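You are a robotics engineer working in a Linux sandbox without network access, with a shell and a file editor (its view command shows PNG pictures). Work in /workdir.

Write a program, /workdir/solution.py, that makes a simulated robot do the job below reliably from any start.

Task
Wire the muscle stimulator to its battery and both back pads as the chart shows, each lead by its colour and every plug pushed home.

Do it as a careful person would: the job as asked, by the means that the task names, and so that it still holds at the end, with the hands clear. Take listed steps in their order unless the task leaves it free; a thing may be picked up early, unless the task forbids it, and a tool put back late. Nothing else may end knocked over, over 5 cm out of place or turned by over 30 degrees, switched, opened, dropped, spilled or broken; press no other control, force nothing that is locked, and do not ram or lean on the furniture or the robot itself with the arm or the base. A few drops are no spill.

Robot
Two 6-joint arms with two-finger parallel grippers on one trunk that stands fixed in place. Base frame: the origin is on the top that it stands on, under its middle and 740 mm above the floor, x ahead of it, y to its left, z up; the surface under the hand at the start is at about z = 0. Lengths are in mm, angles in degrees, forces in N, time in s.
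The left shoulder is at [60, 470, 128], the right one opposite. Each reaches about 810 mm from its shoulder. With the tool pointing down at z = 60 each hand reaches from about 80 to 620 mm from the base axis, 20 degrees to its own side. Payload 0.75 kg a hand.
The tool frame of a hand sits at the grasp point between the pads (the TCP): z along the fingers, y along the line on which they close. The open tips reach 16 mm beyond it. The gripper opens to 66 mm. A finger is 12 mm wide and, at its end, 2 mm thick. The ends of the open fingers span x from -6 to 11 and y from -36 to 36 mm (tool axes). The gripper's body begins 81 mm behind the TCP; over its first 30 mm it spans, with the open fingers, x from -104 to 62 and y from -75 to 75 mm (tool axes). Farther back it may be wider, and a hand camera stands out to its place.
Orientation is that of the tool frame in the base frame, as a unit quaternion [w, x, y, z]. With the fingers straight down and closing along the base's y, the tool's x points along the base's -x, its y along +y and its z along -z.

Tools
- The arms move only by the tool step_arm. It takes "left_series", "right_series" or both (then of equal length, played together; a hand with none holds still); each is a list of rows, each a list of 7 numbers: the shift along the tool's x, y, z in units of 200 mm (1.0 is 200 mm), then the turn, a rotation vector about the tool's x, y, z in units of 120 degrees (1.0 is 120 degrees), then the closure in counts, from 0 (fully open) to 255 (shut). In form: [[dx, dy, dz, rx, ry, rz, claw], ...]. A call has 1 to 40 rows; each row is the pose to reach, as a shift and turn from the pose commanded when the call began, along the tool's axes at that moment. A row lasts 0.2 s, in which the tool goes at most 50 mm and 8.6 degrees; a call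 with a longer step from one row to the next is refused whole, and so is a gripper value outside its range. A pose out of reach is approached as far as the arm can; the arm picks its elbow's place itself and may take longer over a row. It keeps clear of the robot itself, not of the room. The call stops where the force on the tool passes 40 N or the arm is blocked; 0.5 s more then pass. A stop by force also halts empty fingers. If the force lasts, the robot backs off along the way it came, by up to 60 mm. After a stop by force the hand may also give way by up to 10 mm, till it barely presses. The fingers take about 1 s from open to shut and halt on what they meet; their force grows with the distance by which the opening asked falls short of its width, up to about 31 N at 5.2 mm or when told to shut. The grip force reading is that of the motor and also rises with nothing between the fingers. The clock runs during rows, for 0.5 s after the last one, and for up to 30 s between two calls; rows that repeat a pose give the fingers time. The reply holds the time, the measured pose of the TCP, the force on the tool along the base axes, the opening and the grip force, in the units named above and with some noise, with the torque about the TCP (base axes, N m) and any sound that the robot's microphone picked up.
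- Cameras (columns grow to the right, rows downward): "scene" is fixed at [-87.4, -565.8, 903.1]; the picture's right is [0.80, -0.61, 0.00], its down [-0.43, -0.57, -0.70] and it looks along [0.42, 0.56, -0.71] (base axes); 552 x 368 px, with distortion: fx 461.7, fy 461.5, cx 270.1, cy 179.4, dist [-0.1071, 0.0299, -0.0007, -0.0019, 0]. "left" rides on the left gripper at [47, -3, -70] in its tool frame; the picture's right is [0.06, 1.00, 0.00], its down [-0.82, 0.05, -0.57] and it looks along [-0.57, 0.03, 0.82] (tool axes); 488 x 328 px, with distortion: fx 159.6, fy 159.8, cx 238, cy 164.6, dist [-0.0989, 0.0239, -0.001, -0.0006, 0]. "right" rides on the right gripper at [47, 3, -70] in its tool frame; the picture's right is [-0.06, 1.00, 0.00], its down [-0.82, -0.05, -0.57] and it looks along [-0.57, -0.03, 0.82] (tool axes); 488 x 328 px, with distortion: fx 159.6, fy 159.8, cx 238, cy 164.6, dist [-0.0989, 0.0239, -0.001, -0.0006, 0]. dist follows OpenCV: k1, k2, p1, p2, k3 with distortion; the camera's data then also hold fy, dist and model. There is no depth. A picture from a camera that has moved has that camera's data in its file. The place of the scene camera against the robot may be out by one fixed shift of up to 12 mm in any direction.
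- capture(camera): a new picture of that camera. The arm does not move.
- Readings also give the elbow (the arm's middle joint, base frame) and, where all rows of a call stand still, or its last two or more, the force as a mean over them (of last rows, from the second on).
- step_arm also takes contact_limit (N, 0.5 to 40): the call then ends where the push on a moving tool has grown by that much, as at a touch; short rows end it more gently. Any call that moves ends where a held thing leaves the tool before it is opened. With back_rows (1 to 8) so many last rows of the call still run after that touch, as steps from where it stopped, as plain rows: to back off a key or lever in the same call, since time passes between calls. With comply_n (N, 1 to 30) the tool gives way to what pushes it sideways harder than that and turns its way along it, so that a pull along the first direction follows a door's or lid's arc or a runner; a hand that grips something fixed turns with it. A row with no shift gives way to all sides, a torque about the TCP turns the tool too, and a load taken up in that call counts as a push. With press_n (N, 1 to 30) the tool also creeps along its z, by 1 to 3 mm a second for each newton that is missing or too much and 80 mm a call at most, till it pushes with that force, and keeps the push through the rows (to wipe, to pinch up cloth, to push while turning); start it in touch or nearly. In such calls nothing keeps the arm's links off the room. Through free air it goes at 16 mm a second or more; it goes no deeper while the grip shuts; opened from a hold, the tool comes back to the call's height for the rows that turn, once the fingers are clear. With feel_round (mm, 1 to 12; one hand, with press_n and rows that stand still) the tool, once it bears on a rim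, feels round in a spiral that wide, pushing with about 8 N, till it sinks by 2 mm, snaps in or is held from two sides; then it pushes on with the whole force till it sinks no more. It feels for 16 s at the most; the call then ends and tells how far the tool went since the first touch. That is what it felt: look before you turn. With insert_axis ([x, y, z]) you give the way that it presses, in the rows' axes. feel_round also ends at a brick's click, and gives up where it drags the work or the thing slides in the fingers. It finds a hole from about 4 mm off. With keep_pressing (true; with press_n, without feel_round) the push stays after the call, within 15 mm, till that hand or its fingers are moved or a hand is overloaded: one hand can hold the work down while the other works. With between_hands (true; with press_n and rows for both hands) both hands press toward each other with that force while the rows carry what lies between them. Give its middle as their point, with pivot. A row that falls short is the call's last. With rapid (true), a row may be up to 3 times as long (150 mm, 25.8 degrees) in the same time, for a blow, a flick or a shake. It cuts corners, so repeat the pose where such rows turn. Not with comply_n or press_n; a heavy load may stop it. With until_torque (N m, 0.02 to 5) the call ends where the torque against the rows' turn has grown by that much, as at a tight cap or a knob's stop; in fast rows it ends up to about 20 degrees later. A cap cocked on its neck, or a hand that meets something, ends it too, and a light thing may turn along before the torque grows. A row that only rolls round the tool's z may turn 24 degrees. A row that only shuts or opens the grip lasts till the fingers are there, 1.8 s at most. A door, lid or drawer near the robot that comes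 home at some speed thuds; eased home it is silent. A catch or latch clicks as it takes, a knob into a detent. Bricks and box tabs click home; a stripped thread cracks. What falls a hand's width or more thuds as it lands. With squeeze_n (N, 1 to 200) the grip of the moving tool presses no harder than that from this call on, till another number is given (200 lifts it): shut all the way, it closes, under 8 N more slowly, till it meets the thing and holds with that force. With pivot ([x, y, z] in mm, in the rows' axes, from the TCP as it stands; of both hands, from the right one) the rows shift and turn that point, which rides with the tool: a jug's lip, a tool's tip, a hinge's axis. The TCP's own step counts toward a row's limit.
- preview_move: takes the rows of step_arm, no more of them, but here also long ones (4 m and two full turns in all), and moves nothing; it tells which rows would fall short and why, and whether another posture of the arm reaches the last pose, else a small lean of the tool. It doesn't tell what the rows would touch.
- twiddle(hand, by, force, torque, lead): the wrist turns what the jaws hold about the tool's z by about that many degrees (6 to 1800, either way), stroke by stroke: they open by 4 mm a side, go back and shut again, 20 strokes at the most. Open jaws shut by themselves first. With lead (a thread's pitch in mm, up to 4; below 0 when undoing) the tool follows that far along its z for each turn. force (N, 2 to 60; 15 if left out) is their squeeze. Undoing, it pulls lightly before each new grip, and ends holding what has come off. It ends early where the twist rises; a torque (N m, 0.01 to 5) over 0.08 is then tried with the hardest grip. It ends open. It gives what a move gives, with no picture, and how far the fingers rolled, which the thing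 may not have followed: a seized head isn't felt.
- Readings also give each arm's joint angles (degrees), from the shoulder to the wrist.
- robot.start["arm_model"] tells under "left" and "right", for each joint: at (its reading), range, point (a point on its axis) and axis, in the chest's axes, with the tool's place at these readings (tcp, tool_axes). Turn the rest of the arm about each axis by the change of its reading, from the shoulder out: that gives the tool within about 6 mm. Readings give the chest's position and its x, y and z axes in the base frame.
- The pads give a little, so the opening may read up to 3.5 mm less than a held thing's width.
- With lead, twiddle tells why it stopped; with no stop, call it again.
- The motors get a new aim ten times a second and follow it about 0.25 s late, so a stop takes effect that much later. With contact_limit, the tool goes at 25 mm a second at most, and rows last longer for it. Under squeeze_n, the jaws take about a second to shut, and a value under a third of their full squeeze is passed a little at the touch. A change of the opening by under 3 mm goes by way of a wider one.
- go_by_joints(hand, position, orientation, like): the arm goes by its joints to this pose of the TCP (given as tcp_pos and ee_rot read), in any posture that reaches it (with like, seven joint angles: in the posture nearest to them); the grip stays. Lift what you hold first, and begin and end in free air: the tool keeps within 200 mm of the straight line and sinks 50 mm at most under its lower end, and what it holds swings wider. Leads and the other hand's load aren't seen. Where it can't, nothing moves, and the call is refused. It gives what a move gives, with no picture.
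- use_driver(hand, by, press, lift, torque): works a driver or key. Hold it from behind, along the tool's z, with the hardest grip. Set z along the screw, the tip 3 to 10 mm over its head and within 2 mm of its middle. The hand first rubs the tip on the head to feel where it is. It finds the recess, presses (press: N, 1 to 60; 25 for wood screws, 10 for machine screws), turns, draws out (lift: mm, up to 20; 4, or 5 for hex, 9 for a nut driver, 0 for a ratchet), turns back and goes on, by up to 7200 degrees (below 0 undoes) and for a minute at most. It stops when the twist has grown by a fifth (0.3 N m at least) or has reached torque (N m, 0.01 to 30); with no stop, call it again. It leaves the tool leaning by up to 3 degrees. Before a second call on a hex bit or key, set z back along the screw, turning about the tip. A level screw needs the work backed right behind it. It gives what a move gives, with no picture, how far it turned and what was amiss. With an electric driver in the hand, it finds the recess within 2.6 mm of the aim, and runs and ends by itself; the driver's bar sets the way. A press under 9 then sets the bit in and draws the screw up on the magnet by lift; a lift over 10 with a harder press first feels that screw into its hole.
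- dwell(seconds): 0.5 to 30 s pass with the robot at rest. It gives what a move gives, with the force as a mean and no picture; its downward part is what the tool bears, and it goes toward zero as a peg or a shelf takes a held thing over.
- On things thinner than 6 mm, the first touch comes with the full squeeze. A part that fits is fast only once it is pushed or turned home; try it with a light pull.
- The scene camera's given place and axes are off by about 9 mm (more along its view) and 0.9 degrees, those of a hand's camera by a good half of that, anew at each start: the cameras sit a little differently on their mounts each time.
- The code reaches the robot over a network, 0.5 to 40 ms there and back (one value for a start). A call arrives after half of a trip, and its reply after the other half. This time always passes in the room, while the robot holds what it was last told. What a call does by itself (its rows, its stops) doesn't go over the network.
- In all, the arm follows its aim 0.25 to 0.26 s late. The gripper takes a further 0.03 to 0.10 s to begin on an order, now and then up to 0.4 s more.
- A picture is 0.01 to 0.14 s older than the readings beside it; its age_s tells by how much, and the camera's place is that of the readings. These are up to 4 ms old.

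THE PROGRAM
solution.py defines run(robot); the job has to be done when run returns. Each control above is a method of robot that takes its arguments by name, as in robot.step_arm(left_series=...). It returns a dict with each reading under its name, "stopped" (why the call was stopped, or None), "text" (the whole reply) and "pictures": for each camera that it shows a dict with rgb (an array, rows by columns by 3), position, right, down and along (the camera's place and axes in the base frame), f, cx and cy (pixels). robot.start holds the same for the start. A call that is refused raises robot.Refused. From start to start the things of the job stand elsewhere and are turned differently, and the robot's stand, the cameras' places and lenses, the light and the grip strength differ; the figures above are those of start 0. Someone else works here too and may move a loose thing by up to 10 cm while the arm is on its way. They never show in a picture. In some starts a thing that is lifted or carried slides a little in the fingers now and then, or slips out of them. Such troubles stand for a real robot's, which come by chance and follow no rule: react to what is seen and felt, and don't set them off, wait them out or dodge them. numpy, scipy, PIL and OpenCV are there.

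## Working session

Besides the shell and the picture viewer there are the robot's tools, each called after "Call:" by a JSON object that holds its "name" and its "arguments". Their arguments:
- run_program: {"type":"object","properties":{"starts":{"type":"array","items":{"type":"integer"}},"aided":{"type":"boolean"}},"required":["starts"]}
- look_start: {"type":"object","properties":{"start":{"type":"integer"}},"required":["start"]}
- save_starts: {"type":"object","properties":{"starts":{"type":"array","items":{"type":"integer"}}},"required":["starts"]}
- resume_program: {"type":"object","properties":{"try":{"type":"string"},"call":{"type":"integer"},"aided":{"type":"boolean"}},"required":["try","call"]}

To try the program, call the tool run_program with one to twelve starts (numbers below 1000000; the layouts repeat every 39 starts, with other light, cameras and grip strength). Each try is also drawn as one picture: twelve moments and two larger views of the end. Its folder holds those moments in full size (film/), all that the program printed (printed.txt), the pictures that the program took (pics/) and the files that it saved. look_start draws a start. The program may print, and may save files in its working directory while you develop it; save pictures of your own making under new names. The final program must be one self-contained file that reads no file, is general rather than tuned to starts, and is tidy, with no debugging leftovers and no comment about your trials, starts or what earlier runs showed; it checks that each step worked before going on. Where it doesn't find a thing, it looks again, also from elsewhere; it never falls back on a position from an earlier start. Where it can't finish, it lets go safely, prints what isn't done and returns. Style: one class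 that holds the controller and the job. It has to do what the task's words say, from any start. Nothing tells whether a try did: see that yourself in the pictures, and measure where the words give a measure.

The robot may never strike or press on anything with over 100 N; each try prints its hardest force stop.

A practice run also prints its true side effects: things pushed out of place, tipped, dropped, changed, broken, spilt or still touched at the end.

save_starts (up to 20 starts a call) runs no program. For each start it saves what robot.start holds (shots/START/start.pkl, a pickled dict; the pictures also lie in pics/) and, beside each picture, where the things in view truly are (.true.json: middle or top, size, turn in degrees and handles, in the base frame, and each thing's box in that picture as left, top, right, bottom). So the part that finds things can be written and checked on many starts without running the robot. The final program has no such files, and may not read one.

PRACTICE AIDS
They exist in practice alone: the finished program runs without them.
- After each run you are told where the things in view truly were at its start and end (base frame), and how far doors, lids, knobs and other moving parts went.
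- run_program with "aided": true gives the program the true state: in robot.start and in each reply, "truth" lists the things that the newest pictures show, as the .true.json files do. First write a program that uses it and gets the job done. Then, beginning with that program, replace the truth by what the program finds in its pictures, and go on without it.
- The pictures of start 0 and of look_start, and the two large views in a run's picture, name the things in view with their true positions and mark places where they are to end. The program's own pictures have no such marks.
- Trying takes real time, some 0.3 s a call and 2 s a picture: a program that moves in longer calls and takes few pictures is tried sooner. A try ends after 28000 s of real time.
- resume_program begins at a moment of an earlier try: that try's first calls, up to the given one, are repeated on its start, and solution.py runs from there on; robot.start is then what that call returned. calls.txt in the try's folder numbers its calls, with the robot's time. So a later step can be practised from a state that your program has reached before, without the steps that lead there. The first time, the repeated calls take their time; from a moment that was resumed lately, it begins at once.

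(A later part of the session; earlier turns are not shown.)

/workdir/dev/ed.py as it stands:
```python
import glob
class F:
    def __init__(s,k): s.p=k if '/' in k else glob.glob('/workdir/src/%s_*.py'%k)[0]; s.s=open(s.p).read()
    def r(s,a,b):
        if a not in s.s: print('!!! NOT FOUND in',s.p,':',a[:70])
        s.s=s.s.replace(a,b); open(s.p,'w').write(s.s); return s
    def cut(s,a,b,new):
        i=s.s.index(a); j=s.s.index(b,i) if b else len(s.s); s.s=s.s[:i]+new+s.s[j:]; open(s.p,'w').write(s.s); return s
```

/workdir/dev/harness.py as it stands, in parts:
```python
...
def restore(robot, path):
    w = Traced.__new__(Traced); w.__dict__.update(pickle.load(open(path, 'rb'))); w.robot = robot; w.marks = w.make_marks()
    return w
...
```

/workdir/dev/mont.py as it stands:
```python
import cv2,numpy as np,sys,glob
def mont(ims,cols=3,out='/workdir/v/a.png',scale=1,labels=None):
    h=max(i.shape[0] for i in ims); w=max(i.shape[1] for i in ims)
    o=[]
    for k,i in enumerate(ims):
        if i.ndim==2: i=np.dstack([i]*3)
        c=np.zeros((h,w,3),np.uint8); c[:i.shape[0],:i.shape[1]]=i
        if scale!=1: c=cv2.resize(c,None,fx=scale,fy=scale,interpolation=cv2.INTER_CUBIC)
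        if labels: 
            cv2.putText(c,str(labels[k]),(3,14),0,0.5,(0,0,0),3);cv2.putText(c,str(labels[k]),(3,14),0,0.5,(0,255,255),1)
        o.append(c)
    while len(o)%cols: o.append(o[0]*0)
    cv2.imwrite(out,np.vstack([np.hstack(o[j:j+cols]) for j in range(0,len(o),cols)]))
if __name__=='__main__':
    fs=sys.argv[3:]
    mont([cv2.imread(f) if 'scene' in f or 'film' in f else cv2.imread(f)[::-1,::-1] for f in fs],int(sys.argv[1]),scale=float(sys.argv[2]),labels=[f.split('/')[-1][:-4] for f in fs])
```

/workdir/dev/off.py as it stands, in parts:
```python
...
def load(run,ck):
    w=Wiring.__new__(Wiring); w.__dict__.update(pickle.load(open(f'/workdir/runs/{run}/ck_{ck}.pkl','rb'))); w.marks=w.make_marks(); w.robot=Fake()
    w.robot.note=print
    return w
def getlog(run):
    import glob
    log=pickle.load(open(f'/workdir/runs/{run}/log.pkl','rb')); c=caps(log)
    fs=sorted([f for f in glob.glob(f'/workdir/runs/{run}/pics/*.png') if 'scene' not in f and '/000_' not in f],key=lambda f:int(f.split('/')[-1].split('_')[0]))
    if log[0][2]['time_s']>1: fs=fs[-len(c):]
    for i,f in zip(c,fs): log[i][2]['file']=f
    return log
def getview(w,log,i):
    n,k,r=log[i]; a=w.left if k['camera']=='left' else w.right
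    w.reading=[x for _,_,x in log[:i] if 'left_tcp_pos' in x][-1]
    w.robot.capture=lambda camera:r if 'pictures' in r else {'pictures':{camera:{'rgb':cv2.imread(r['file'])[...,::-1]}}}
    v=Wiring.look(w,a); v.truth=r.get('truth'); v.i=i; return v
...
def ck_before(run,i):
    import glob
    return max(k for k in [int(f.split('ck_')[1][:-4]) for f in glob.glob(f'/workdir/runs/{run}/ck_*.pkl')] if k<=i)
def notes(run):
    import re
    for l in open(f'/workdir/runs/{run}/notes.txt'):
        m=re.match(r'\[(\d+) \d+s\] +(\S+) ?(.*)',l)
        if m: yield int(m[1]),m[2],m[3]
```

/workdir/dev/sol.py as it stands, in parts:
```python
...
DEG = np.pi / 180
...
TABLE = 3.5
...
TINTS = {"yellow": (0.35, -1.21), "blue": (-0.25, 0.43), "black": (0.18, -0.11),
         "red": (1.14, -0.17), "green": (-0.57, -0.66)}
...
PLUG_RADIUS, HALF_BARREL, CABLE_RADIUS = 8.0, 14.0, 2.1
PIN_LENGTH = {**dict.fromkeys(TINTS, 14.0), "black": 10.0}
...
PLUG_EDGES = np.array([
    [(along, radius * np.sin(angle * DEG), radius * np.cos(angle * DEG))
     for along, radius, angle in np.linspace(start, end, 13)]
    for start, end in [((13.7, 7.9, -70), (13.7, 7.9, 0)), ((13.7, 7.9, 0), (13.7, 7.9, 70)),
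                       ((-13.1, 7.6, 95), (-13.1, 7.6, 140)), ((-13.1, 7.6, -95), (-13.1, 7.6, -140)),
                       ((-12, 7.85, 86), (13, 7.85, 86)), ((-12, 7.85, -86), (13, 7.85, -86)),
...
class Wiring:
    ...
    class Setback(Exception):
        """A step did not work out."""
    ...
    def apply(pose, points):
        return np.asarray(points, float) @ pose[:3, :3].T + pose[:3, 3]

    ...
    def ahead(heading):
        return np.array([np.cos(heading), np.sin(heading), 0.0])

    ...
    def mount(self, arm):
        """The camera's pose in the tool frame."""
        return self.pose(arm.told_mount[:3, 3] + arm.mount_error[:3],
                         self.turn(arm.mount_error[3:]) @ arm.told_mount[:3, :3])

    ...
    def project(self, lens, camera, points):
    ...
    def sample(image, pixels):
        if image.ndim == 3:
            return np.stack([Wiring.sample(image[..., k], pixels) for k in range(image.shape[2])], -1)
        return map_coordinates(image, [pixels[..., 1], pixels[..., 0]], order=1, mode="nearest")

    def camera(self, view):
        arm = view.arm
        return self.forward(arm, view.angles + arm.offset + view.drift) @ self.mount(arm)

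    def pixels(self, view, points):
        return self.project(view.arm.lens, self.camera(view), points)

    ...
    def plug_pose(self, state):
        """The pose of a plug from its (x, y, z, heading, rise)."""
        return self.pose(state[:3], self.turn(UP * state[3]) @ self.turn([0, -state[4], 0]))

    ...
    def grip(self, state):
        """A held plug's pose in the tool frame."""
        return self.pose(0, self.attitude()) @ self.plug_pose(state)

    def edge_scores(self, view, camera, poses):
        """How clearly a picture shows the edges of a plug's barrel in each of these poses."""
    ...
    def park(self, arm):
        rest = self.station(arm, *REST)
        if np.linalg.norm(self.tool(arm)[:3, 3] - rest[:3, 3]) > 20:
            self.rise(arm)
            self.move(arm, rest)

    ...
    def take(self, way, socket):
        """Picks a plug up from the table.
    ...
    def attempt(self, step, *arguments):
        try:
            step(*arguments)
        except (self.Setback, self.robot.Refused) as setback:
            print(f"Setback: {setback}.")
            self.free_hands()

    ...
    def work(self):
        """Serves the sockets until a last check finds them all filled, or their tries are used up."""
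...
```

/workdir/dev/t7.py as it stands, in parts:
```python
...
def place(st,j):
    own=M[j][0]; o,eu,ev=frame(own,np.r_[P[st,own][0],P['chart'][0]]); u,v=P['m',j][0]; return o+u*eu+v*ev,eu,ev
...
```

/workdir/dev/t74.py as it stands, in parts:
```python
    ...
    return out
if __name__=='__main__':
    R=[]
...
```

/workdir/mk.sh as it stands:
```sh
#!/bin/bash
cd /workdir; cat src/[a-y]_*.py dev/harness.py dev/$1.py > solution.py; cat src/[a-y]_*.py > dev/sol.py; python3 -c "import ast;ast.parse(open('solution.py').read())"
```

View /workdir/v/a.png

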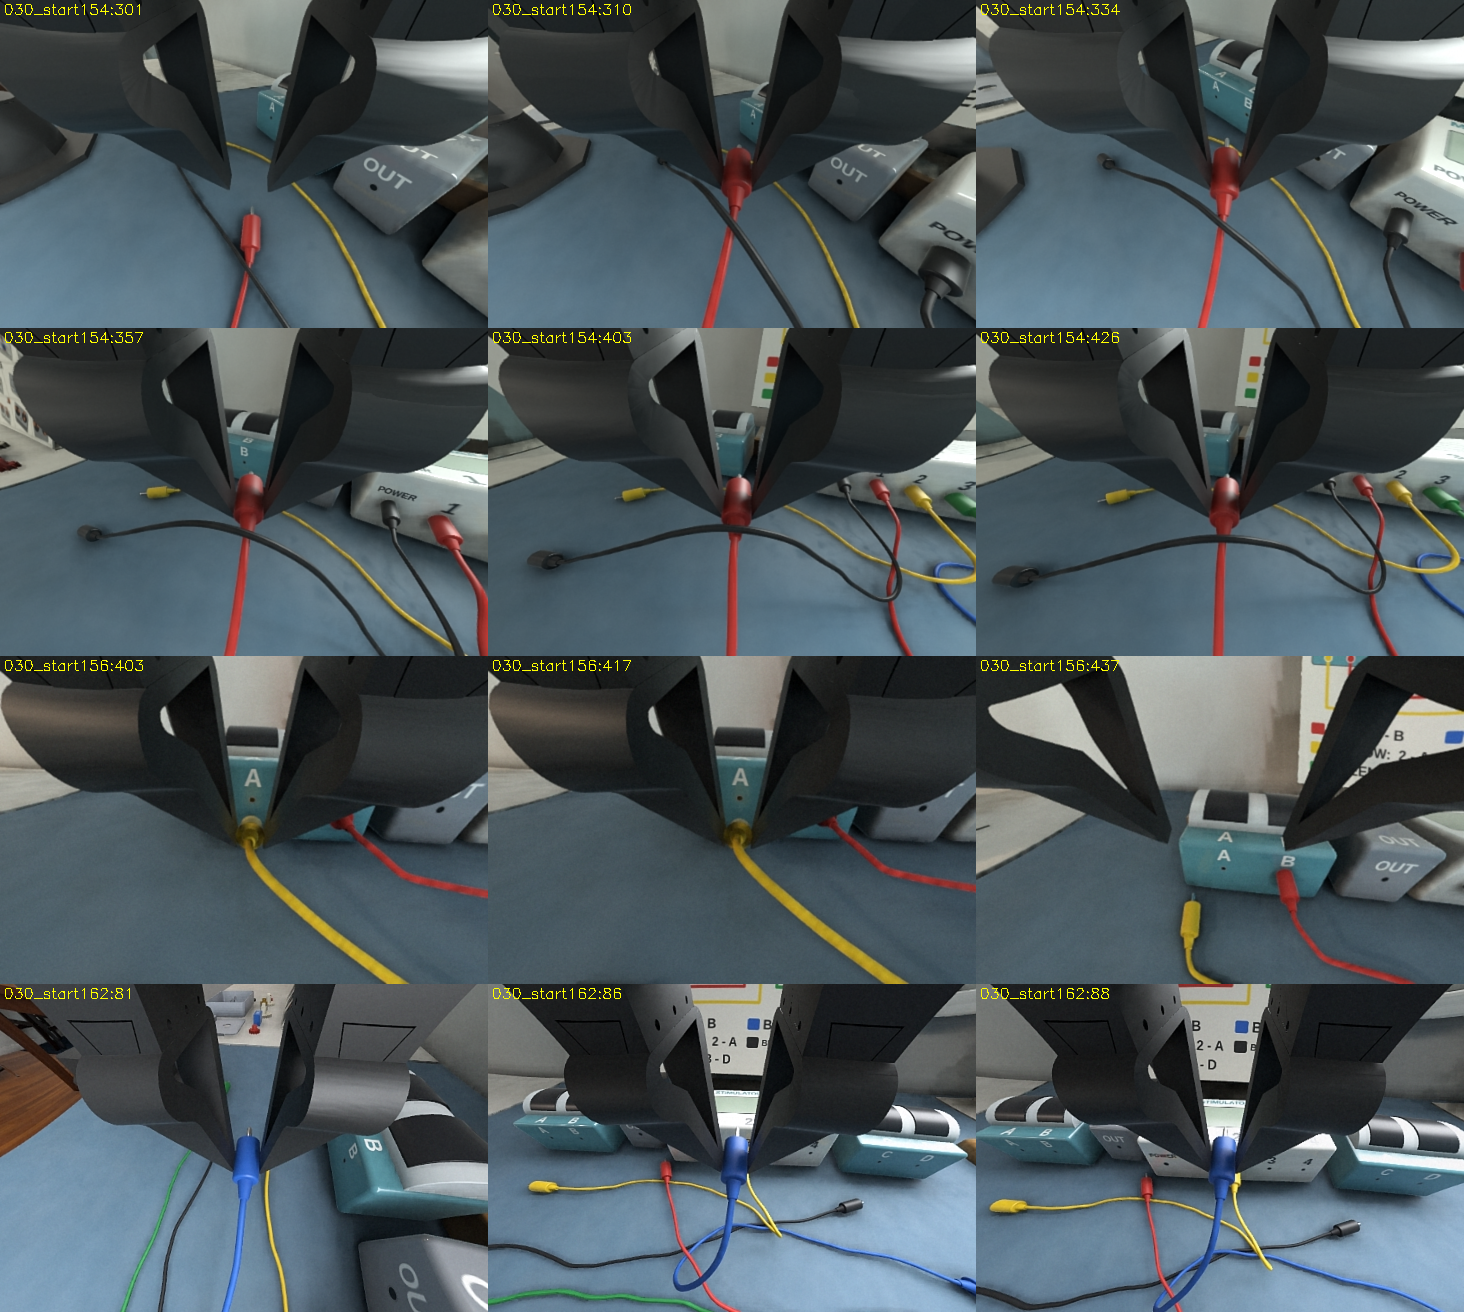

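```bash
cd /workdir; cat src/e_plugs.py
```

```text
    # ------------------------------------------------------------------ seeing the plugs

    @staticmethod
    def fingers(opening):
        return (FINGER_CORNERS + [0, opening / 2, 0]) * [[[1, 1, 1]], [[1, -1, 1]]]

    @staticmethod
    def disc(size):
        return cv2.getStructuringElement(cv2.MORPH_ELLIPSE, (size, size))

    def open_pixels(self, view):
        """1 where the fingers leave the view free, else 0."""
        mask = np.ones(view.grey.shape, np.uint8)
        for finger in self.project(view.arm.lens, self.mount(view.arm), self.fingers(view.width)):
            corner = view.arm.lens.size * [finger[:, 0].mean() > view.arm.lens.centre[0], 1]
            cv2.fillConvexPoly(mask, cv2.convexHull(np.int32(np.round([*finger, corner]))), 0)
        return cv2.erode(mask, np.ones((5, 5), np.uint8)).astype(np.float32)

    def on_bench(self, points):
        """Whether points lie on the part of the table between the arms' bases and the devices."""
        x, y = points[..., 0], points[..., 1]
        free = (x > 50) & (x < self.places["chart"][0] - 100) & (np.hypot(x - 30, abs(y) - 470) > 110)
        for owner, (half_width, _, _) in DEVICES.items():
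            local = self.within(self.face(owner), points)
            free &= (local[..., 2] > 4) | (abs(local[..., 0]) > half_width + 4)
        return free

    def table_grid(self, view, height, step):
        """Points at that height round the camera, and which of them show the bench."""
        camera = self.camera(view)
        reach = 1.6 * (camera[2, 3] - height)
        x, y = np.mgrid[max(camera[0, 3] - reach, 40):min(camera[0, 3] + reach, 480):step,
                        camera[1, 3] - reach:camera[1, 3] + reach:step]
        grid = np.dstack([x, y, np.full_like(x, height)])
        near = np.hypot(x - camera[0, 3], y - camera[1, 3]) < reach
        return grid, near & self.on_bench(grid) & (self.flatten(view, view.open, grid) > 0.99)

    def read_tints(self, view):
        """Gives each pixel its share, from 0 to 1, of each lead's colour."""
        view.open = self.open_pixels(view)
        level = np.log(cv2.GaussianBlur(view.rgb, (0, 0), 0.6) + 6)
        grid, shown = self.table_grid(view, TABLE, 6.0)
        samples = self.flatten(view, level, grid)[shown] if shown.sum() > 60 else level[view.open > 0]
        view.level = level = level - np.median(samples, axis=0)
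        tint = level[..., [0, 2]] - level[..., 1:2]
        view.shares = {}
        for colour, own in TINTS.items():
            size = np.hypot(*own)
            along, across = tint @ own / size, abs(tint @ [-own[1], own[0]]) / size
            view.shares[colour] = np.float32(np.clip(1.6 * along / size - 0.3, 0, 1)
                                             * np.clip(2.5 - across / (0.04 + 0.2 * abs(along)), 0, 1))
        shine = cv2.morphologyEx(level.min(2), cv2.MORPH_TOPHAT, self.disc(9)) > 0.15
        shine &= level.max(2) > 0.2
        for share in view.shares.values():
            share[shine] = cv2.morphologyEx(share, cv2.MORPH_CLOSE, self.disc(9))[shine]
        coloured = cv2.dilate(np.linalg.norm(tint - TINTS["black"], axis=2), np.ones((3, 3), np.uint8))
        coloured += cv2.dilate(np.uint8((level[..., 0] > 0.3) & (tint[..., 1] < -0.33)), np.ones((5, 5), np.uint8))
        # Unlike a shadow on the blue table, a black lead is as free of blue as the fingers are.
        red, _, blue = np.median(level[view.open == 0], axis=0)
        neutral = (level[..., 0] - 1.1 * level[..., 2]) / np.clip(red - blue, 0.18, 0.36)
        view.shares["black"] = np.float32(
            np.clip((neutral - 0.35) / 0.53, 0, 1)
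            * np.clip(0.6 - level[..., 2] / 0.3, 0, 1) * np.clip((0.6 - coloured) / 0.15, 0, 1))
        view.leads = self.lead_masks(view)

    def plug_pose(self, state):
        """The pose of a plug from its (x, y, z, heading, rise)."""
        return self.pose(state[:3], self.turn(UP * state[3]) @ self.turn([0, -state[4], 0]))

    def outline_depth(self, lens, camera, pose, pixels):
        """How many pixels deep each pixel lies within the outline of each part of a plug."""
        depths = []
        for points in PLUG_PARTS:
            part = self.project(lens, camera, self.apply(pose, points))
            hull = part[cv2.convexHull(np.float32(part), returnPoints=False).ravel()]
            along = np.roll(hull, -1, 0) - hull
            normals = along[:, ::-1] * [-1, 1] / (np.linalg.norm(along, axis=1, keepdims=True) + 1e-9)
            depths.append((normals @ pixels.T - (hull * normals).sum(1, keepdims=True)).min(0))
        return np.array(depths)

    def fit_outline(self, view, colour, guesses):
        """Fits a lying plug's outline to a colour, from the best of these states.

        Gives the state, and a score that is 1 for a plug that is seen whole and alone.
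        """
        lens, camera, share = view.arm.lens, self.camera(view), view.shares[colour]
        scale = lens.focus[0] / max(self.within(camera, guesses[0][:3])[2], 30)

        def surroundings(states, margin, stride):
            corners = np.vstack([self.project(lens, camera, self.apply(self.plug_pose(state), np.vstack(PLUG_PARTS)))
                                 for state in states])
            low = np.clip(corners.min(0) - margin, 0, lens.size).astype(int)
            high = np.clip(corners.max(0) + margin, 0, lens.size).astype(int)
            pixels = np.mgrid[low[0]:high[0]:stride, low[1]:high[1]:stride].reshape(2, -1).T
            pixels = pixels[view.open[pixels[:, 1], pixels[:, 0]] > 0]
            return pixels, share[pixels[:, 1], pixels[:, 0]]

        def errors(state, blur):
            depth = self.outline_depth(lens, camera, self.plug_pose(state), pixels).max(0)
            return (strength[0] * (1 + np.tanh((depth - 0.1) / blur)) / 2 - values) / 0.3

        strength, stride = np.ones(1), max(int(1.5 * scale), 1)
        pixels, values = surroundings(guesses, 3, stride)
        start = np.array(min(guesses, key=lambda guess: np.square(errors(guess, 1 + scale)).sum()), float)
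        state = start.copy()
        for blur, stride in ((1 + scale, stride), (1.1, 1)):
            pixels, values = surroundings([state], 3 + 2 * blur, stride)
            self.fit([(state, start, [10, 10, 0.05, 0.5, 0.002]), (strength, 1, 0.3)],
                     [(lambda: errors(state, blur), [state, strength])], 4)
        depths = self.outline_depth(lens, camera, self.plug_pose(state), pixels)
        front, back = self.project(lens, camera, self.apply(self.plug_pose(state), [(10, 0, 0), (-10, 0, 0)]))
        aside = abs((pixels - back) @ ((front - back)[::-1] * [1, -1]))
        barrel, outer = depths[0] > 1, depths.max(0)
        tail, rim = (depths[0] < -1) & (outer > 0.5), (outer < -1.5) & (outer > -4)
        if barrel.sum() < 200 * scale ** 2 or tail.sum() < 3 or rim.sum() < 20:
            return state, 0.0
        middle = aside < 0.5 * aside[barrel].max()
        nose = rim & middle & ((pixels - front) @ (front - back) > 0)
        disc = self.disc(2 * int(4.5 * scale + 0.5) + 1)
        bulk = 0.3 * values + 0.7 * cv2.morphologyEx(share, cv2.MORPH_OPEN, disc)[pixels[:, 1], pixels[:, 0]]
        spill = max(1.8 * bulk[rim].mean(), bulk[nose].sum() / (nose.sum() + 1))
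        return state, 0.8 * values[barrel & ~middle].mean() + 0.2 * values[tail].mean() - spill

    def fit_lying(self, view, colour, near, headings):
        """A plug that lies near a place, with the spots by which to take it and a score for its being one."""
        guesses = [[*(near[:2] + along * self.ahead(heading)[:2]), TABLE + PLUG_RADIUS, heading, 0]
                   for heading in headings for along in (0, 6, -6)]
        state, score = self.fit_outline(view, colour, guesses)
        plug = Record(colour=colour, place=state[:3], heading=state[3], radius=PLUG_RADIUS, part="barrel",
                      behind=0, range=np.linalg.norm(state[:3] - self.camera(view)[:3, 3]))
        if colour == "black":
            along, across = np.mgrid[-10:11:2.0, -4:5:2.0]
            barrel = self.apply(self.plug_pose(state), np.dstack([along, across, 0 * along]))
            level = np.median(self.flatten(view, view.level, barrel), axis=(0, 1))
            score -= 2.5 * max(np.linalg.norm(level[[0, 2]] - level[1] - TINTS[colour]) - 0.08, 0)
        plug.handles = self.trace_cable(view, plug) if score > 0.3 else []
        astray = not self.places["right pad"][1] - 160 < state[1] < self.places["left pad"][1] + 200
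        pixel = self.pixels(view, plug.place)
        cut_off = min(*pixel, *(view.arm.lens.size - pixel)) < 10
        cable_gaps = 5 - sum(30 < spot.behind < 55 for spot in plug.handles)
        plug.score = score - 0.25 * (astray or cut_off) - 0.03 * cable_gaps
        for spot in (plug, *plug.handles):
            spot.crowding, spot.apart = self.crowding(view, spot) if plug.range < CLOSE_RANGE else (0, False)
        return plug

    def find_plugs(self, view, colours):
        """The loose plugs of these colours that a picture shows on the table."""
        self.read_tints(view)
        grid, shown = self.table_grid(view, TABLE + PLUG_RADIUS, 2.0)
        pixels = self.pixels(view, grid).astype(np.float32)
        plugs = []
        for colour in colours:
            flat = cv2.remap(view.shares[colour] * view.open, pixels, None, cv2.INTER_LINEAR)
            thick = cv2.GaussianBlur(flat, (0, 0), 2.5) - 0.8 * cv2.GaussianBlur(flat, (0, 0), 12)
            peaks = shown & (thick > 0.35) & (thick == cv2.dilate(thick, np.ones((17, 17), np.uint8)))
            found = []
            for middle in grid[peaks][np.argsort(-thick[peaks])[:4]]:
                plug = self.fit_lying(view, colour, middle, np.arange(-170, 180, 20) * DEG)
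                if plug.score < 0.75:
                    turned = self.fit_lying(view, colour, plug.place, plug.heading + np.arange(160, 201, 10) * DEG)
                    plug = max(plug, turned, key=lambda fit: fit.score)
                if plug.score > 0.36 and all(np.linalg.norm(plug.place - other.place) > 15 for other in found):
                    found.append(plug)
            plugs += found
        return plugs

    def trace_cable(self, view, plug):
        """The spots by which a lying plug can be taken if its barrel is not free: its top, pin and cable."""
        def spot(part, place, behind, radius=CABLE_RADIUS):
            return Record(colour=plug.colour, part=part, place=place, heading=heading, radius=radius, behind=behind)

        share, heading = view.shares[plug.colour] * view.open, plug.heading
        spots = [spot("top", plug.place, 0, PLUG_RADIUS), spot("pin", plug.place + 25 * self.ahead(heading), -25)]
        place = plug.place - 21 * self.ahead(heading)
        for behind in range(26, 90, 5):
            bends = np.arange(-24, 25, 3) * DEG * min((behind - 21) / 15, 1)
            rays = [[place - length * self.ahead(heading + bend) for length in range(3, 15, 2)] for bend in bends]
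            seen = self.flatten(view, share, np.array(rays)).mean(1) - 0.5 * abs(bends)
            heading += bends[seen.argmax()]
            place = np.r_[(place - 5 * self.ahead(heading))[:2], max(place[2] - 1.5, TABLE + CABLE_RADIUS)]
            spots += [spot("cable", place, behind)] if seen.max() > 0.3 else []
        return spots

    def lead_masks(self, view):
        """For each lead, 1 at the pixels that surely show it."""
        def clean(mask):
            return cv2.medianBlur(np.float32(mask), 3)

        def around(mask, size):
            return cv2.distanceTransform(np.uint8(mask == 0), cv2.DIST_L2, 3) <= size

        masks = {colour: clean(share * view.open > 0.5) for colour, share in view.shares.items()}
        # Colour bleeds: the edge of yellow passes for green, and a shadow beside a coloured lead for black.
        masks["green"] *= ~around(masks["yellow"], 3)
        light = view.level.max(2)
        black = masks.pop("black") * (light < -0.2)
        lines = (cv2.morphologyEx(light, cv2.MORPH_BLACKHAT, self.disc(21)) > 0.2) & ~around(sum(masks.values()), 5.5)
        return {**masks, "black": clean(black * around(clean(black * lines), 16))}

    def crowding(self, view, spot):
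        """How much of other leads lies on and beside a spot where fingers would close, and whether none is near."""
        along, across = np.meshgrid(np.arange(-7 - 0.5 * spot.radius, 10 + 2 * spot.radius, 0.8),
                                    np.linspace(-17, 17, 43))
        points = self.apply(self.plug_pose([*spot.place, spot.heading, 0]), np.dstack([along, across, 0 * along]))
        seen = {colour: self.flatten(view, mask, points) > 0.5 for colour, mask in view.leads.items()}
        light = self.flatten(view, view.level.max(2), points)
        if spot.behind == 0:
            seen["black"] |= (light < np.median(light, axis=1, keepdims=True) - 0.5) & (np.hypot(along, across) < 7)
        seen[spot.colour] &= (abs(across) > spot.radius + 3) & (spot.behind >= 0)
        near = np.any(list(seen.values()), axis=0)
        length = np.count_nonzero(along[0] < 3 + spot.radius)
        stray, across = (near & (abs(across) < max(spot.radius + 5, 9)))[:, :length], across[:, :length]
        beside = [(stray & (side * across > spot.radius + 1)).any(0).mean() for side in (1, -1)]
        over = stray[(abs(across) < 7) & (abs(across) > 3.5 * (spot.part == "pin"))].mean()
        crowding = 2 * over + min(5 * min(beside), 1) if spot.part == "top" else 10 * over + max(beside)
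        other_plug = cv2.erode(np.uint8(near[:, :length]), np.ones((9, 7), np.uint8), borderValue=0).any()
        return crowding + other_plug, near.sum() < 5

    def snags(self, view, colours):
        """Where round the fingertips each of these leads shows, and which of them lie on the held barrel."""
        self.read_tints(view)
        held, mount = view.arm.held, self.mount(view.arm)
        x, y = np.mgrid[-14:28:0.6, -14:14:0.6]
        pixels = self.project(view.arm.lens, mount, np.dstack([x, y, 8 + 0 * x]))
        seen = np.dstack([self.sample(view.leads[colour], pixels) > 0.5 for colour in TINTS])
        seen &= [colour in colours and colour != held.colour for colour in TINTS]
        depth = self.outline_depth(view.arm.lens, mount, self.grip(held.state), pixels.reshape(-1, 2))[0]
        return seen, seen[depth.reshape(x.shape) > 2].sum(0) * (held.behind == 0) > 25

    def grip(self, state):
        """A held plug's pose in the tool frame."""
        return self.pose(0, self.attitude()) @ self.plug_pose(state)

    def edge_scores(self, view, camera, poses):
        """How clearly a picture shows the edges of a plug's barrel in each of these poses."""
        level = cv2.GaussianBlur(view.rgb, (0, 0), 0.6) / 100
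        pixels = self.project(view.arm.lens, camera, [self.apply(pose, PLUG_EDGES) for pose in poses])
        along = np.gradient(pixels, axis=2)
        along *= 0.8 / np.linalg.norm(along, axis=-1, keepdims=True)
        steps = [np.linalg.norm(self.sample(level, pixels + step) - self.sample(level, pixels - step), axis=-1)
                 for step in (along[..., ::-1] * [1, -1], along)]
        return (np.sqrt(steps[0] + 0.01) - np.sqrt(steps[1] + 0.01)).mean((1, 2))

    def fit_grip(self, view, expected):
        """The state of the plug in the fingers, found by its edges, and how clear these are."""
        # The plug may lie farther forward, nearer to the camera, or with its pin higher.
        modes = np.array([[1, 0, 0, 0, 0], [-0.5, 0, 0.87, 0, 0], [0, 0, 0, 0, DEG]])
        changes = np.array(list(itertools.product(np.arange(-12, 12, 0.6), [0], range(-24, 25, 4))))
        for scale in (1, 1, 1, 0.5, 0.25, 0):
            scores = self.edge_scores(view, self.mount(view.arm), map(self.grip, expected + changes @ modes))
            best = np.argmax(scores - np.log1p(np.abs(changes) / [3, 3, 6]) @ [0.02, 0.05, 0.025])
            change = changes[best]
            changes = change + scale * np.array(list(itertools.product((-1, 0, 1), repeat=3))) * [0.4, 1.5, 2]
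        return expected + change @ modes, scores[best]
```

```bash
cd /workdir/dev; awk -F'[][ ]' '$2>=371 && $2<=403' ../runs/030_start156/notes.txt | grep -E "grip|closed|pull" | cut -c1-100; cat > t92.py <<'E'
from off import *
import glob,os,re
rows=[]
for d in sorted(glob.glob('/workdir/runs/02[078]_*')+glob.glob('/workdir/runs/030_*')):
    run=os.path.basename(d); take=None
    for i,a,b in notes(run):
        if a=='take': take=b
        if a=='grip':
            n=[float(x) for x in re.findall(r'-?\d+\.?\d*',b)]
            t=take.split(); rows.append(dict(run=run,i=i,colour=take.split('(')[0],part=t[2],side=t[7],direct=t[8]=='True',flip=int(t[9]),pitch=int(t[10]),e=n[:2],d=n[2:5],score=n[5],take=take))
pickle.dump(rows,open('/tmp/grips.pkl','wb'))
D=[r for r in rows if r['direct']]
print(len(rows),len(D))
for c in TINTS: print(c,np.percentile([r['score'] for r in D if r['colour']==c],[0,1,5,25,50]))
for r in D:
    if r['score']<0.15 or abs(r['d'][2])>14: print(r['run'],r['i'],r['colour'],r['d'],r['score'])
E
python3 t92.py
```

```text
[381 992s]   closed 14.7 6.6 [335.33 360.93  22.18] [1.4, -0.3, 5.9] 8
[383 1004s]   grip [  1.12 -12.55] [  4.8   0.  -11.5] 0.14 14.7
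[385 1010s]   grip [  1.12 -12.55] [  4.3   0.  -13.5] 0.16 14.7
[386 1013s]   closed 14.3 20.2 [304.88 342.69 108.29] [5.2, -4.0, -0.2]
[387 1018s]     pull -0.55 lag 0.93 give 3.05 span 284 [306 356 111]
[388 1025s]     pull -0.44 lag 1.24 give 3.1 span 297 [309 370 115]
[389 1031s]     pull -0.6 lag 0.79 give 3.03 span 312 [311 385 118]
[390 1038s]     pull -0.71 lag 0.55 give 2.89 span 326 [314 399 122]
[391 1045s]     pull -0.71 lag 0.66 give 2.75 span 336 [315 408 124]
[393 1053s]     pull -1.66 lag -0.36 give 1.78 span 352 [266 409 140]
[396 1068s]     pull -0.6 lag 1.05 give 2.6 span 364 [307 440 109]
[399 1077s]   grip [  1.12 -12.55] [ -3.2   0.  -26. ] 0.12 14.3
[401 1081s]   grip [  1.12 -12.55] [ -2.9   0.  -26.5] 0.12 14.3
[403 1085s]   grip [  1.12 -12.55] [ -2.9   0.  -26. ] 0.13 14.3
2317 2113
yellow [0.09 0.13 0.26 0.32 0.37]
blue [0.14 0.15 0.18 0.23 0.29]
black [0.06 0.14 0.18 0.24 0.29]
red [0.11 0.16 0.2  0.27 0.3 ]
green [0.06 0.12 0.16 0.22 0.26]
020_start117 103 red [-3.0, 0.0, -23.5] 0.3
020_start117 105 red [-3.1, 0.0, -22.5] 0.3
020_start117 112 red [-3.1, 0.0, -23.5] 0.29
020_start117 120 red [-2.9, 0.0, -22.0] 0.3
020_start117 124 red [-1.99, -2.28, -22.0] 0.26
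020_start117 439 green [0.1, 0.0, 0.0] 0.14
020_start124 79 black [0.2, 0.0, 0.0] 0.12
020_start124 143 blue [-0.0, 0.0, 0.0] 0.14
020_start124 415 green [-0.0, 0.0, 0.0] 0.14
020_start124 417 green [-0.1, 0.0, 0.0] 0.13
027_start135 480 black [-1.2, 0.0, 5.5] 0.14
027_start139 516 green [-1.8, 0.0, 0.0] 0.14
028_start119 356 red [7.2, 0.0, 6.0] 0.11
028_start119 372 red [6.3, 0.0, 0.0] 0.13
028_start143 512 yellow [-4.43, -3.26, -17.0] 0.44
028_start145 90 black [-1.6, 0.0, -0.5] 0.14
028_start146 191 red [3.2, 0.0, -18.0] 0.37
028_start146 193 red [3.2, 0.0, -18.0] 0.3
028_start146 199 red [3.2, 0.0, -18.0] 0.27
028_start151 354 green [-0.0, 0.0, 0.0] 0.12
030_start156 383 yellow [4.8, 0.0, -11.5] 0.14
030_start156 399 yellow [-3.2, 0.0, -26.0] 0.12
030_start156 401 yellow [-2.9, 0.0, -26.5] 0.12
030_start156 403 yellow [-2.9, 0.0, -26.0] 0.13
030_start156 415 yellow [5.0, 0.0, -14.0] 0.11
030_start156 417 yellow [8.0, 0.0, -1.5] 0.09
030_start157 220 green [0.4, 0.0, 0.0] 0.14
030_start157 222 green [0.2, 0.0, 0.0] 0.11
030_start158 331 blue [-0.2, 0.0, 0.0] 0.14
030_start162 241 green [-1.7, 0.0, 2.5] 0.12
030_start162 243 green [-1.6, 0.0, 4.0] 0.1
030_start162 245 green [-1.0, 0.0, 0.0] 0.06
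030_start162 293 yellow [-0.9, 0.0, 0.5] 0.14
030_start162 326 red [0.1, 0.0, 9.5] 0.14
030_start162 343 red [-0.0, 0.0, 15.5] 0.17
030_start162 345 red [-0.0, 0.0, 15.5] 0.17
030_start162 347 red [-0.0, 0.0, 15.5] 0.17
030_start162 398 black [-0.7, 0.0, 0.0] 0.06
030_start162 400 black [-1.7, 0.0, 8.5] 0.08
030_start165 179 blue [0.71, 0.33, 17.0] 0.2
```

```bash
cd /workdir/dev; cat > t93.py <<'E'
from off import *
import multiprocessing as mp
rows=pickle.load(open('/tmp/grips.pkl','rb'))
def fit(w,view,expected,span):
    modes = np.array([[1, 0, 0, 0, 0], [-0.5, 0, 0.87, 0, 0], [0, 0, 0, 0, DEG]])
    changes = np.array(list(itertools.product(np.arange(-12, 12, 0.6), [0], span)))
    for scale in (1, 1, 1, 0.5, 0.25, 0):
        scores = w.edge_scores(view, w.mount(view.arm), map(w.grip, expected + changes @ modes))
        best = np.argmax(scores - np.log1p(np.abs(changes) / [3, 3, 6]) @ [0.02, 0.05, 0.025])
        change = changes[best]
        changes = change + scale * np.array(list(itertools.product((-1, 0, 1), repeat=3))) * [0.4, 1.5, 2]
    return expected + change @ modes, scores[best]
def expected(r): return np.array([r['e'][0],0,r['e'][1],r['flip']*DEG,r['pitch']*DEG*(1 if r['flip'] else -1)])
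def cover(w,v,state,colour):
    pts=np.array([(a,y,np.sqrt(64-y*y)) for a in np.arange(2,13,1.5) for y in np.arange(-5,5.1,1)])
    return w.sample(v.shares[colour],w.project(v.arm.lens,w.mount(v.arm),w.apply(w.grip(state),pts))).mean()
def job(run):
    log=getlog(run); out=[]; w=None
    for r in rows:
        if r['run']!=run or not r['direct']: continue
        w=w or load(run,ck_before(run,r['i'])); v=getview(w,log,r['i']); e=expected(r)
        s,sc=fit(w,v,e,range(-56,25,4))
        out.append((r,((s-e)/[1,1,1,DEG,DEG])[[0,2,4]],sc))
    return out
if __name__=='__main__':
    res=sum(mp.Pool(2).map(job,sorted({r['run'] for r in rows})),[])
    pickle.dump(res,open('/tmp/res.pkl','wb'))
    for r,d,sc in res:
        if abs(d[2]-r['d'][2])>5: print(r['run'],r['i'],r['colour'],r['d'],r['score'],d,round(sc,2))
E
time python3 t93.py
```

```text
020_start117 112 red [-3.1, 0.0, -23.5] 0.29 [  5.    0.  -51.5] 0.37
020_start117 114 red [0.6, 0.0, 4.0] 0.18 [  4.8   0.  -52. ] 0.29
020_start117 122 red [0.2, 0.0, 2.0] 0.22 [  4.8   0.  -52.5] 0.29
020_start117 124 red [-1.99, -2.28, -22.0] 0.26 [  5.1   0.  -51.5] 0.3
028_start146 201 red [1.6, 0.0, -12.0] 0.24 [ 10.3   0.  -43.5] 0.3
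030_start156 383 yellow [4.8, 0.0, -11.5] 0.14 [ -1.2   0.  -32.5] 0.23
030_start156 385 yellow [4.3, 0.0, -13.5] 0.16 [ -1.2   0.  -32.5] 0.22
030_start156 399 yellow [-3.2, 0.0, -26.0] 0.12 [ -0.2   0.  -37. ] 0.17
030_start156 401 yellow [-2.9, 0.0, -26.5] 0.12 [  6.1   0.  -56. ] 0.25
030_start156 403 yellow [-2.9, 0.0, -26.0] 0.13 [  5.7   0.  -54.5] 0.24
030_start156 415 yellow [5.0, 0.0, -14.0] 0.11 [  3.9   0.  -56.5] 0.21
030_start156 417 yellow [8.0, 0.0, -1.5] 0.09 [  3.8   0.  -56. ] 0.2
030_start162 241 green [-1.7, 0.0, 2.5] 0.12 [  9.9   0.  -45.5] 0.21
030_start162 243 green [-1.6, 0.0, 4.0] 0.1 [ 10.2   0.  -45. ] 0.17
030_start162 245 green [-1.0, 0.0, 0.0] 0.06 [  9.8   0.  -44.5] 0.16
real	1m23.705s
user	2m37.575s
sys	0m4.850s
```

```bash
cd /workdir/dev; cat > t94.py <<'E'
from t93 import *
res=pickle.load(open('/tmp/res.pkl','rb')); ims=[]
pick={('020_start117',103),('020_start117',112),('020_start117',122),('028_start146',191),('028_start146',201),('030_start156',383),('030_start156',401),('030_start162',241),('030_start162',343)}
for r,d,sc in res:
    if (r['run'],r['i']) in pick:
        w=load(r['run'],ck_before(r['run'],r['i'])); v=getview(w,getlog(r['run']),r['i']); e=expected(r); T=w.camera(v)@np.linalg.inv(w.mount(v.arm))
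        c=np.int32(w.pixels(v,(T@w.grip(e))[:3,3])); lo=c-(28,48); k=5
        im=cv2.resize(u8(v.rgb)[lo[1]:lo[1]+90,lo[0]:lo[0]+56],None,fx=k,fy=k,interpolation=cv2.INTER_CUBIC)[...,::-1].copy()
        for dd,col in ((r['d'],(255,255,255)),(d,(255,0,255))):
            p=T@w.grip(e+np.array([dd[0],0,dd[1],0,dd[2]*DEG]))
            for edge in PLUG_EDGES[[0,1,6]]: cv2.polylines(im,[np.int32((w.pixels(v,w.apply(p,edge))-lo+.5)*k)],False,col)
        im=im[::-1,::-1].copy(); cv2.putText(im,'%s:%d'%(r['run'][-3:],r['i']),(3,14),0,0.5,(0,255,255)); ims.append(im)
ims.append(0*ims[0])
cv2.imwrite('/workdir/v/a.png',np.vstack([np.hstack(ims[:5]),np.hstack(ims[5:])]))
E
python3 t94.py
```

```text
(no output)
```

View /workdir/v/a.png

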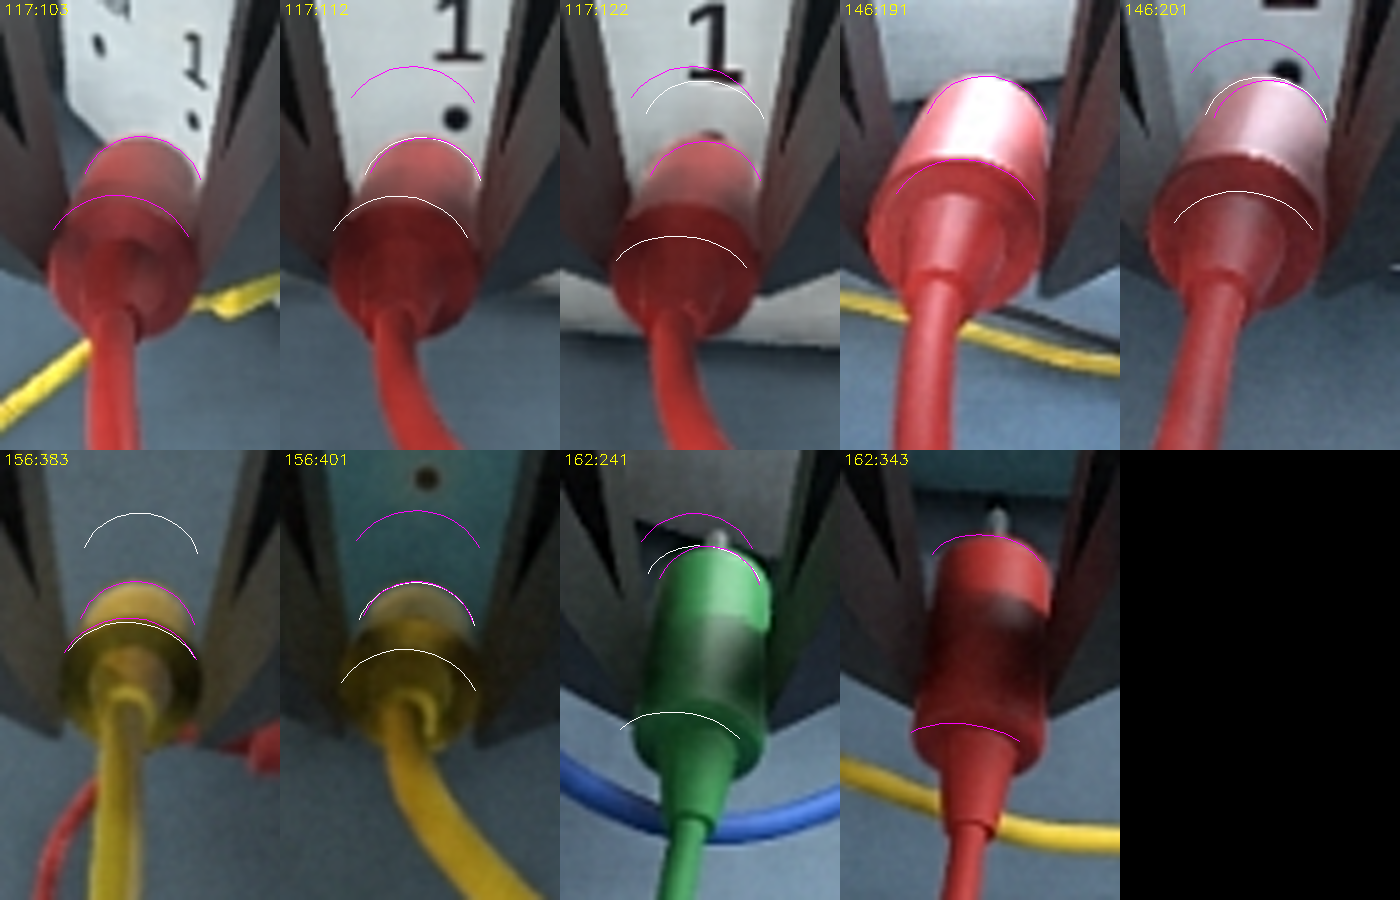

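```bash
cd /workdir/dev; cat > /tmp/e.py <<'E'
from ed import F
F('e').r('range(-24, 25, 4))))','range(-36, 25, 4))))')
F('f').r('''        """The tool's pose in which the held plug lies at that place."""
        spot = place - arm.held.behind * self.ahead(heading)
        lying = self.plug_pose([*spot[:2], TABLE + PLUG_RADIUS + 1, heading, 0])
        goal = lying @ np.linalg.inv(self.grip(arm.held.state))
''','''        """The tool's pose in which the held plug lies at that place. One that has swung far stays a little tilted."""
        held = arm.held
        spot, swing = place - held.behind * self.ahead(heading), held.state[4] - held.taken[4]
        tilt = swing - np.clip(swing, -12 * DEG, 12 * DEG)
        lying = self.plug_pose([*spot[:2], TABLE + PLUG_RADIUS + 1 + 8 * abs(tilt), heading, tilt])
        goal = lying @ np.linalg.inv(self.grip(held.state))
''').r('''        grip, pin = self.grip(arm.held.state), PIN_LENGTH[arm.held.colour]
        goal =''','''        held = arm.held
        if abs(held.state[4] - held.taken[4]) > 21 * DEG:
            raise self.Setback(f"the {held.colour} plug has swung in the fingers")
        grip, pin = self.grip(held.state), PIN_LENGTH[held.colour]
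        goal =''')
F('g').r('steps[socket] < 12]','steps[socket] < 18]')
E
PYTHONPATH=. python3 /tmp/e.py; sed -i 's/range(-56,25,4)/range(-36,25,4)/' t93.py; cat > x8.py <<'E'
def experiment(L):
    w = restore(L, '/workdir/runs/030_start156/ck_363.pkl')
    w.work(); w.park(w.left); w.park(w.right)
E
cd ..; ./mk.sh x8; cd dev; python3 t93.py
```

```text
030_start156 383 yellow [4.8, 0.0, -11.5] 0.14 [ -1.2   0.  -32.5] 0.23
030_start156 385 yellow [4.3, 0.0, -13.5] 0.16 [ -1.2   0.  -32.5] 0.22
030_start156 399 yellow [-3.2, 0.0, -26.0] 0.12 [ -0.2   0.  -37. ] 0.17
030_start156 401 yellow [-2.9, 0.0, -26.5] 0.12 [ -1.1   0.  -33. ] 0.16
030_start156 403 yellow [-2.9, 0.0, -26.0] 0.13 [ -1.2   0.  -32.5] 0.19
030_start156 415 yellow [5.0, 0.0, -14.0] 0.11 [ -1.9   0.  -36.5] 0.15
030_start156 417 yellow [8.0, 0.0, -1.5] 0.09 [ -1.9   0.  -36.5] 0.14
```

```bash
cd /workdir/dev; cat > x8.py <<'E'
def experiment(L):
    w = restore(L, '/workdir/runs/030_start156/ck_363.pkl')
    for _ in range(3):
        if 'A' not in w.filled: w.attempt(w.serve, 'A')
    w.park(w.left)
E
cd ..; ./mk.sh x8
```

```text
(no output)
```

Call:
{"name": "resume_program", "arguments": {"try": "030_start156", "call": 363, "aided": false}}

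```text
start 156: the program ran to its end; ended at 478 s after 89 calls; force stops 0; side effects: none; picture: runs/031_start156/film.png
truly, at the start (base frame, mm): green lead middle [205.0, 277.0, 3.0]; green plug middle [221.0, 541.0, 8.0], turned -3.0 degrees; green plug middle [187.0, 14.0, 8.0], turned 175.0 degrees; red lead middle [274.0, 25.0, 4.0]; red plug middle [281.0, 274.0, 11.0], turned 162.0 degrees; red plug middle [326.0, -229.0, 8.0], turned 11.0 degrees; black lead middle [241.0, 213.0, 3.0]; black plug middle [257.0, 474.0, 8.0], turned 0.0 degrees; black plug middle [242.0, -47.0, 8.0], turned -169.0 degrees; blue lead middle [283.0, 97.0, 3.0]; blue plug middle [262.0, 358.0, 8.0], turned -166.0 degrees; blue plug middle [266.0, -163.0, 8.0], turned 6.0 degrees; yellow lead middle [324.0, 192.0, 3.0]; yellow plug middle [325.0, 456.0, 8.0], turned 179.0 degrees; yellow plug middle [326.0, -72.0, 8.0], turned 1.0 degrees; ball roller middle [245.0, -437.0, 24.0], turned -90.0 degrees
truly, at the end (base frame, mm): green lead middle [228.0, 137.0, 14.0]; green plug middle [373.0, 46.0, 40.0], turned -87.0 degrees; green plug middle [179.0, 7.0, 8.0], turned -163.0 degrees; red lead middle [291.0, 200.0, 16.0]; red plug middle [370.0, 381.0, 40.0], turned 89.0 degrees; red plug middle [373.0, 142.0, 40.0], turned 90.0 degrees; black lead middle [237.0, 261.0, 9.0]; black plug middle [262.0, 479.0, 8.0], turned -18.0 degrees; black plug middle [370.0, 190.0, 40.0], turned -90.0 degrees; blue lead middle [281.0, 53.0, 13.0]; blue plug middle [373.0, -2.0, 40.0], turned 74.0 degrees; blue plug middle [259.0, -122.0, 8.0], turned 170.0 degrees; yellow lead middle [288.0, 263.0, 15.0]; yellow plug middle [370.0, 442.0, 40.0], turned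 -91.0 degrees; yellow plug middle [373.0, 94.0, 40.0], turned -90.0 degrees; ball roller middle [245.0, -437.0, 24.0], turned -90.0 degrees
```

```bash
cd /workdir; grep -E "NEXT|take |grip|PUSHED|push |SETBACK|lay |saw" runs/031_start156/notes.txt | cut -c1-110; ./mk.sh x3
```

```text
[0 0s] == NEXT A ['yellow(317,317 h76 s0.79 c0.0)']
[3 5s]   saw yellow(335,361 h83 s0.91 c1.0)
[7 8s]   saw yellow(335,363 h82 s0.87 c0.6)
[8 9s] take yellow(335,363 h82) top 0 crowd 0.0 NEAR left False 0 20 0
[12 18s]   saw yellow(336,361 h83 s0.81 c0.8)
[19 51s]   grip [  1.54 -15.68] [  1.3   0.  -23.5] 0.26 14.7
[21 57s]   grip [  1.54 -15.68] [  1.2   0.  -23.5] 0.27 14.7
[28 92s]   grip [  1.54 -15.68] [  1.99  -2.94 -18.5 ] 0.36 14.7
[28 92s] lay left [259.   341.81]
[35 125s]   saw yellow(265,368 h-7 s0.55 c0.3)
[35 125s] == NEXT A ['yellow(265,368 h-7 s0.55 c0.3)']
[38 130s]   saw yellow(266,365 h33 s0.72 c0.0)
[42 134s]   saw yellow(266,366 h21 s0.66 c0.0)
[43 135s] take yellow(266,366 h21) barrel 0 crowd 0.0 apart left True 0 15 0
[45 137s]   saw yellow(264,364 h30 s0.59 c0.0)
[51 148s]   grip [  2.27 -13.05] [  1.1   0.  -14. ] 0.34 14.5
[62 190s]   grip [  2.27 -13.05] [  1.1   0.  -14.5] 0.21 14.5
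[64 193s]   grip [  2.27 -13.05] [  1.    0.  -13.5] 0.22 14.5
[66 197s]   grip [  2.27 -13.05] [  1.   0. -14.] 0.22 14.5
[67 199s] push A left 0 slack 0 [0. 0. 0.]
[84 230s] PUSHED A True True top 10.98
```

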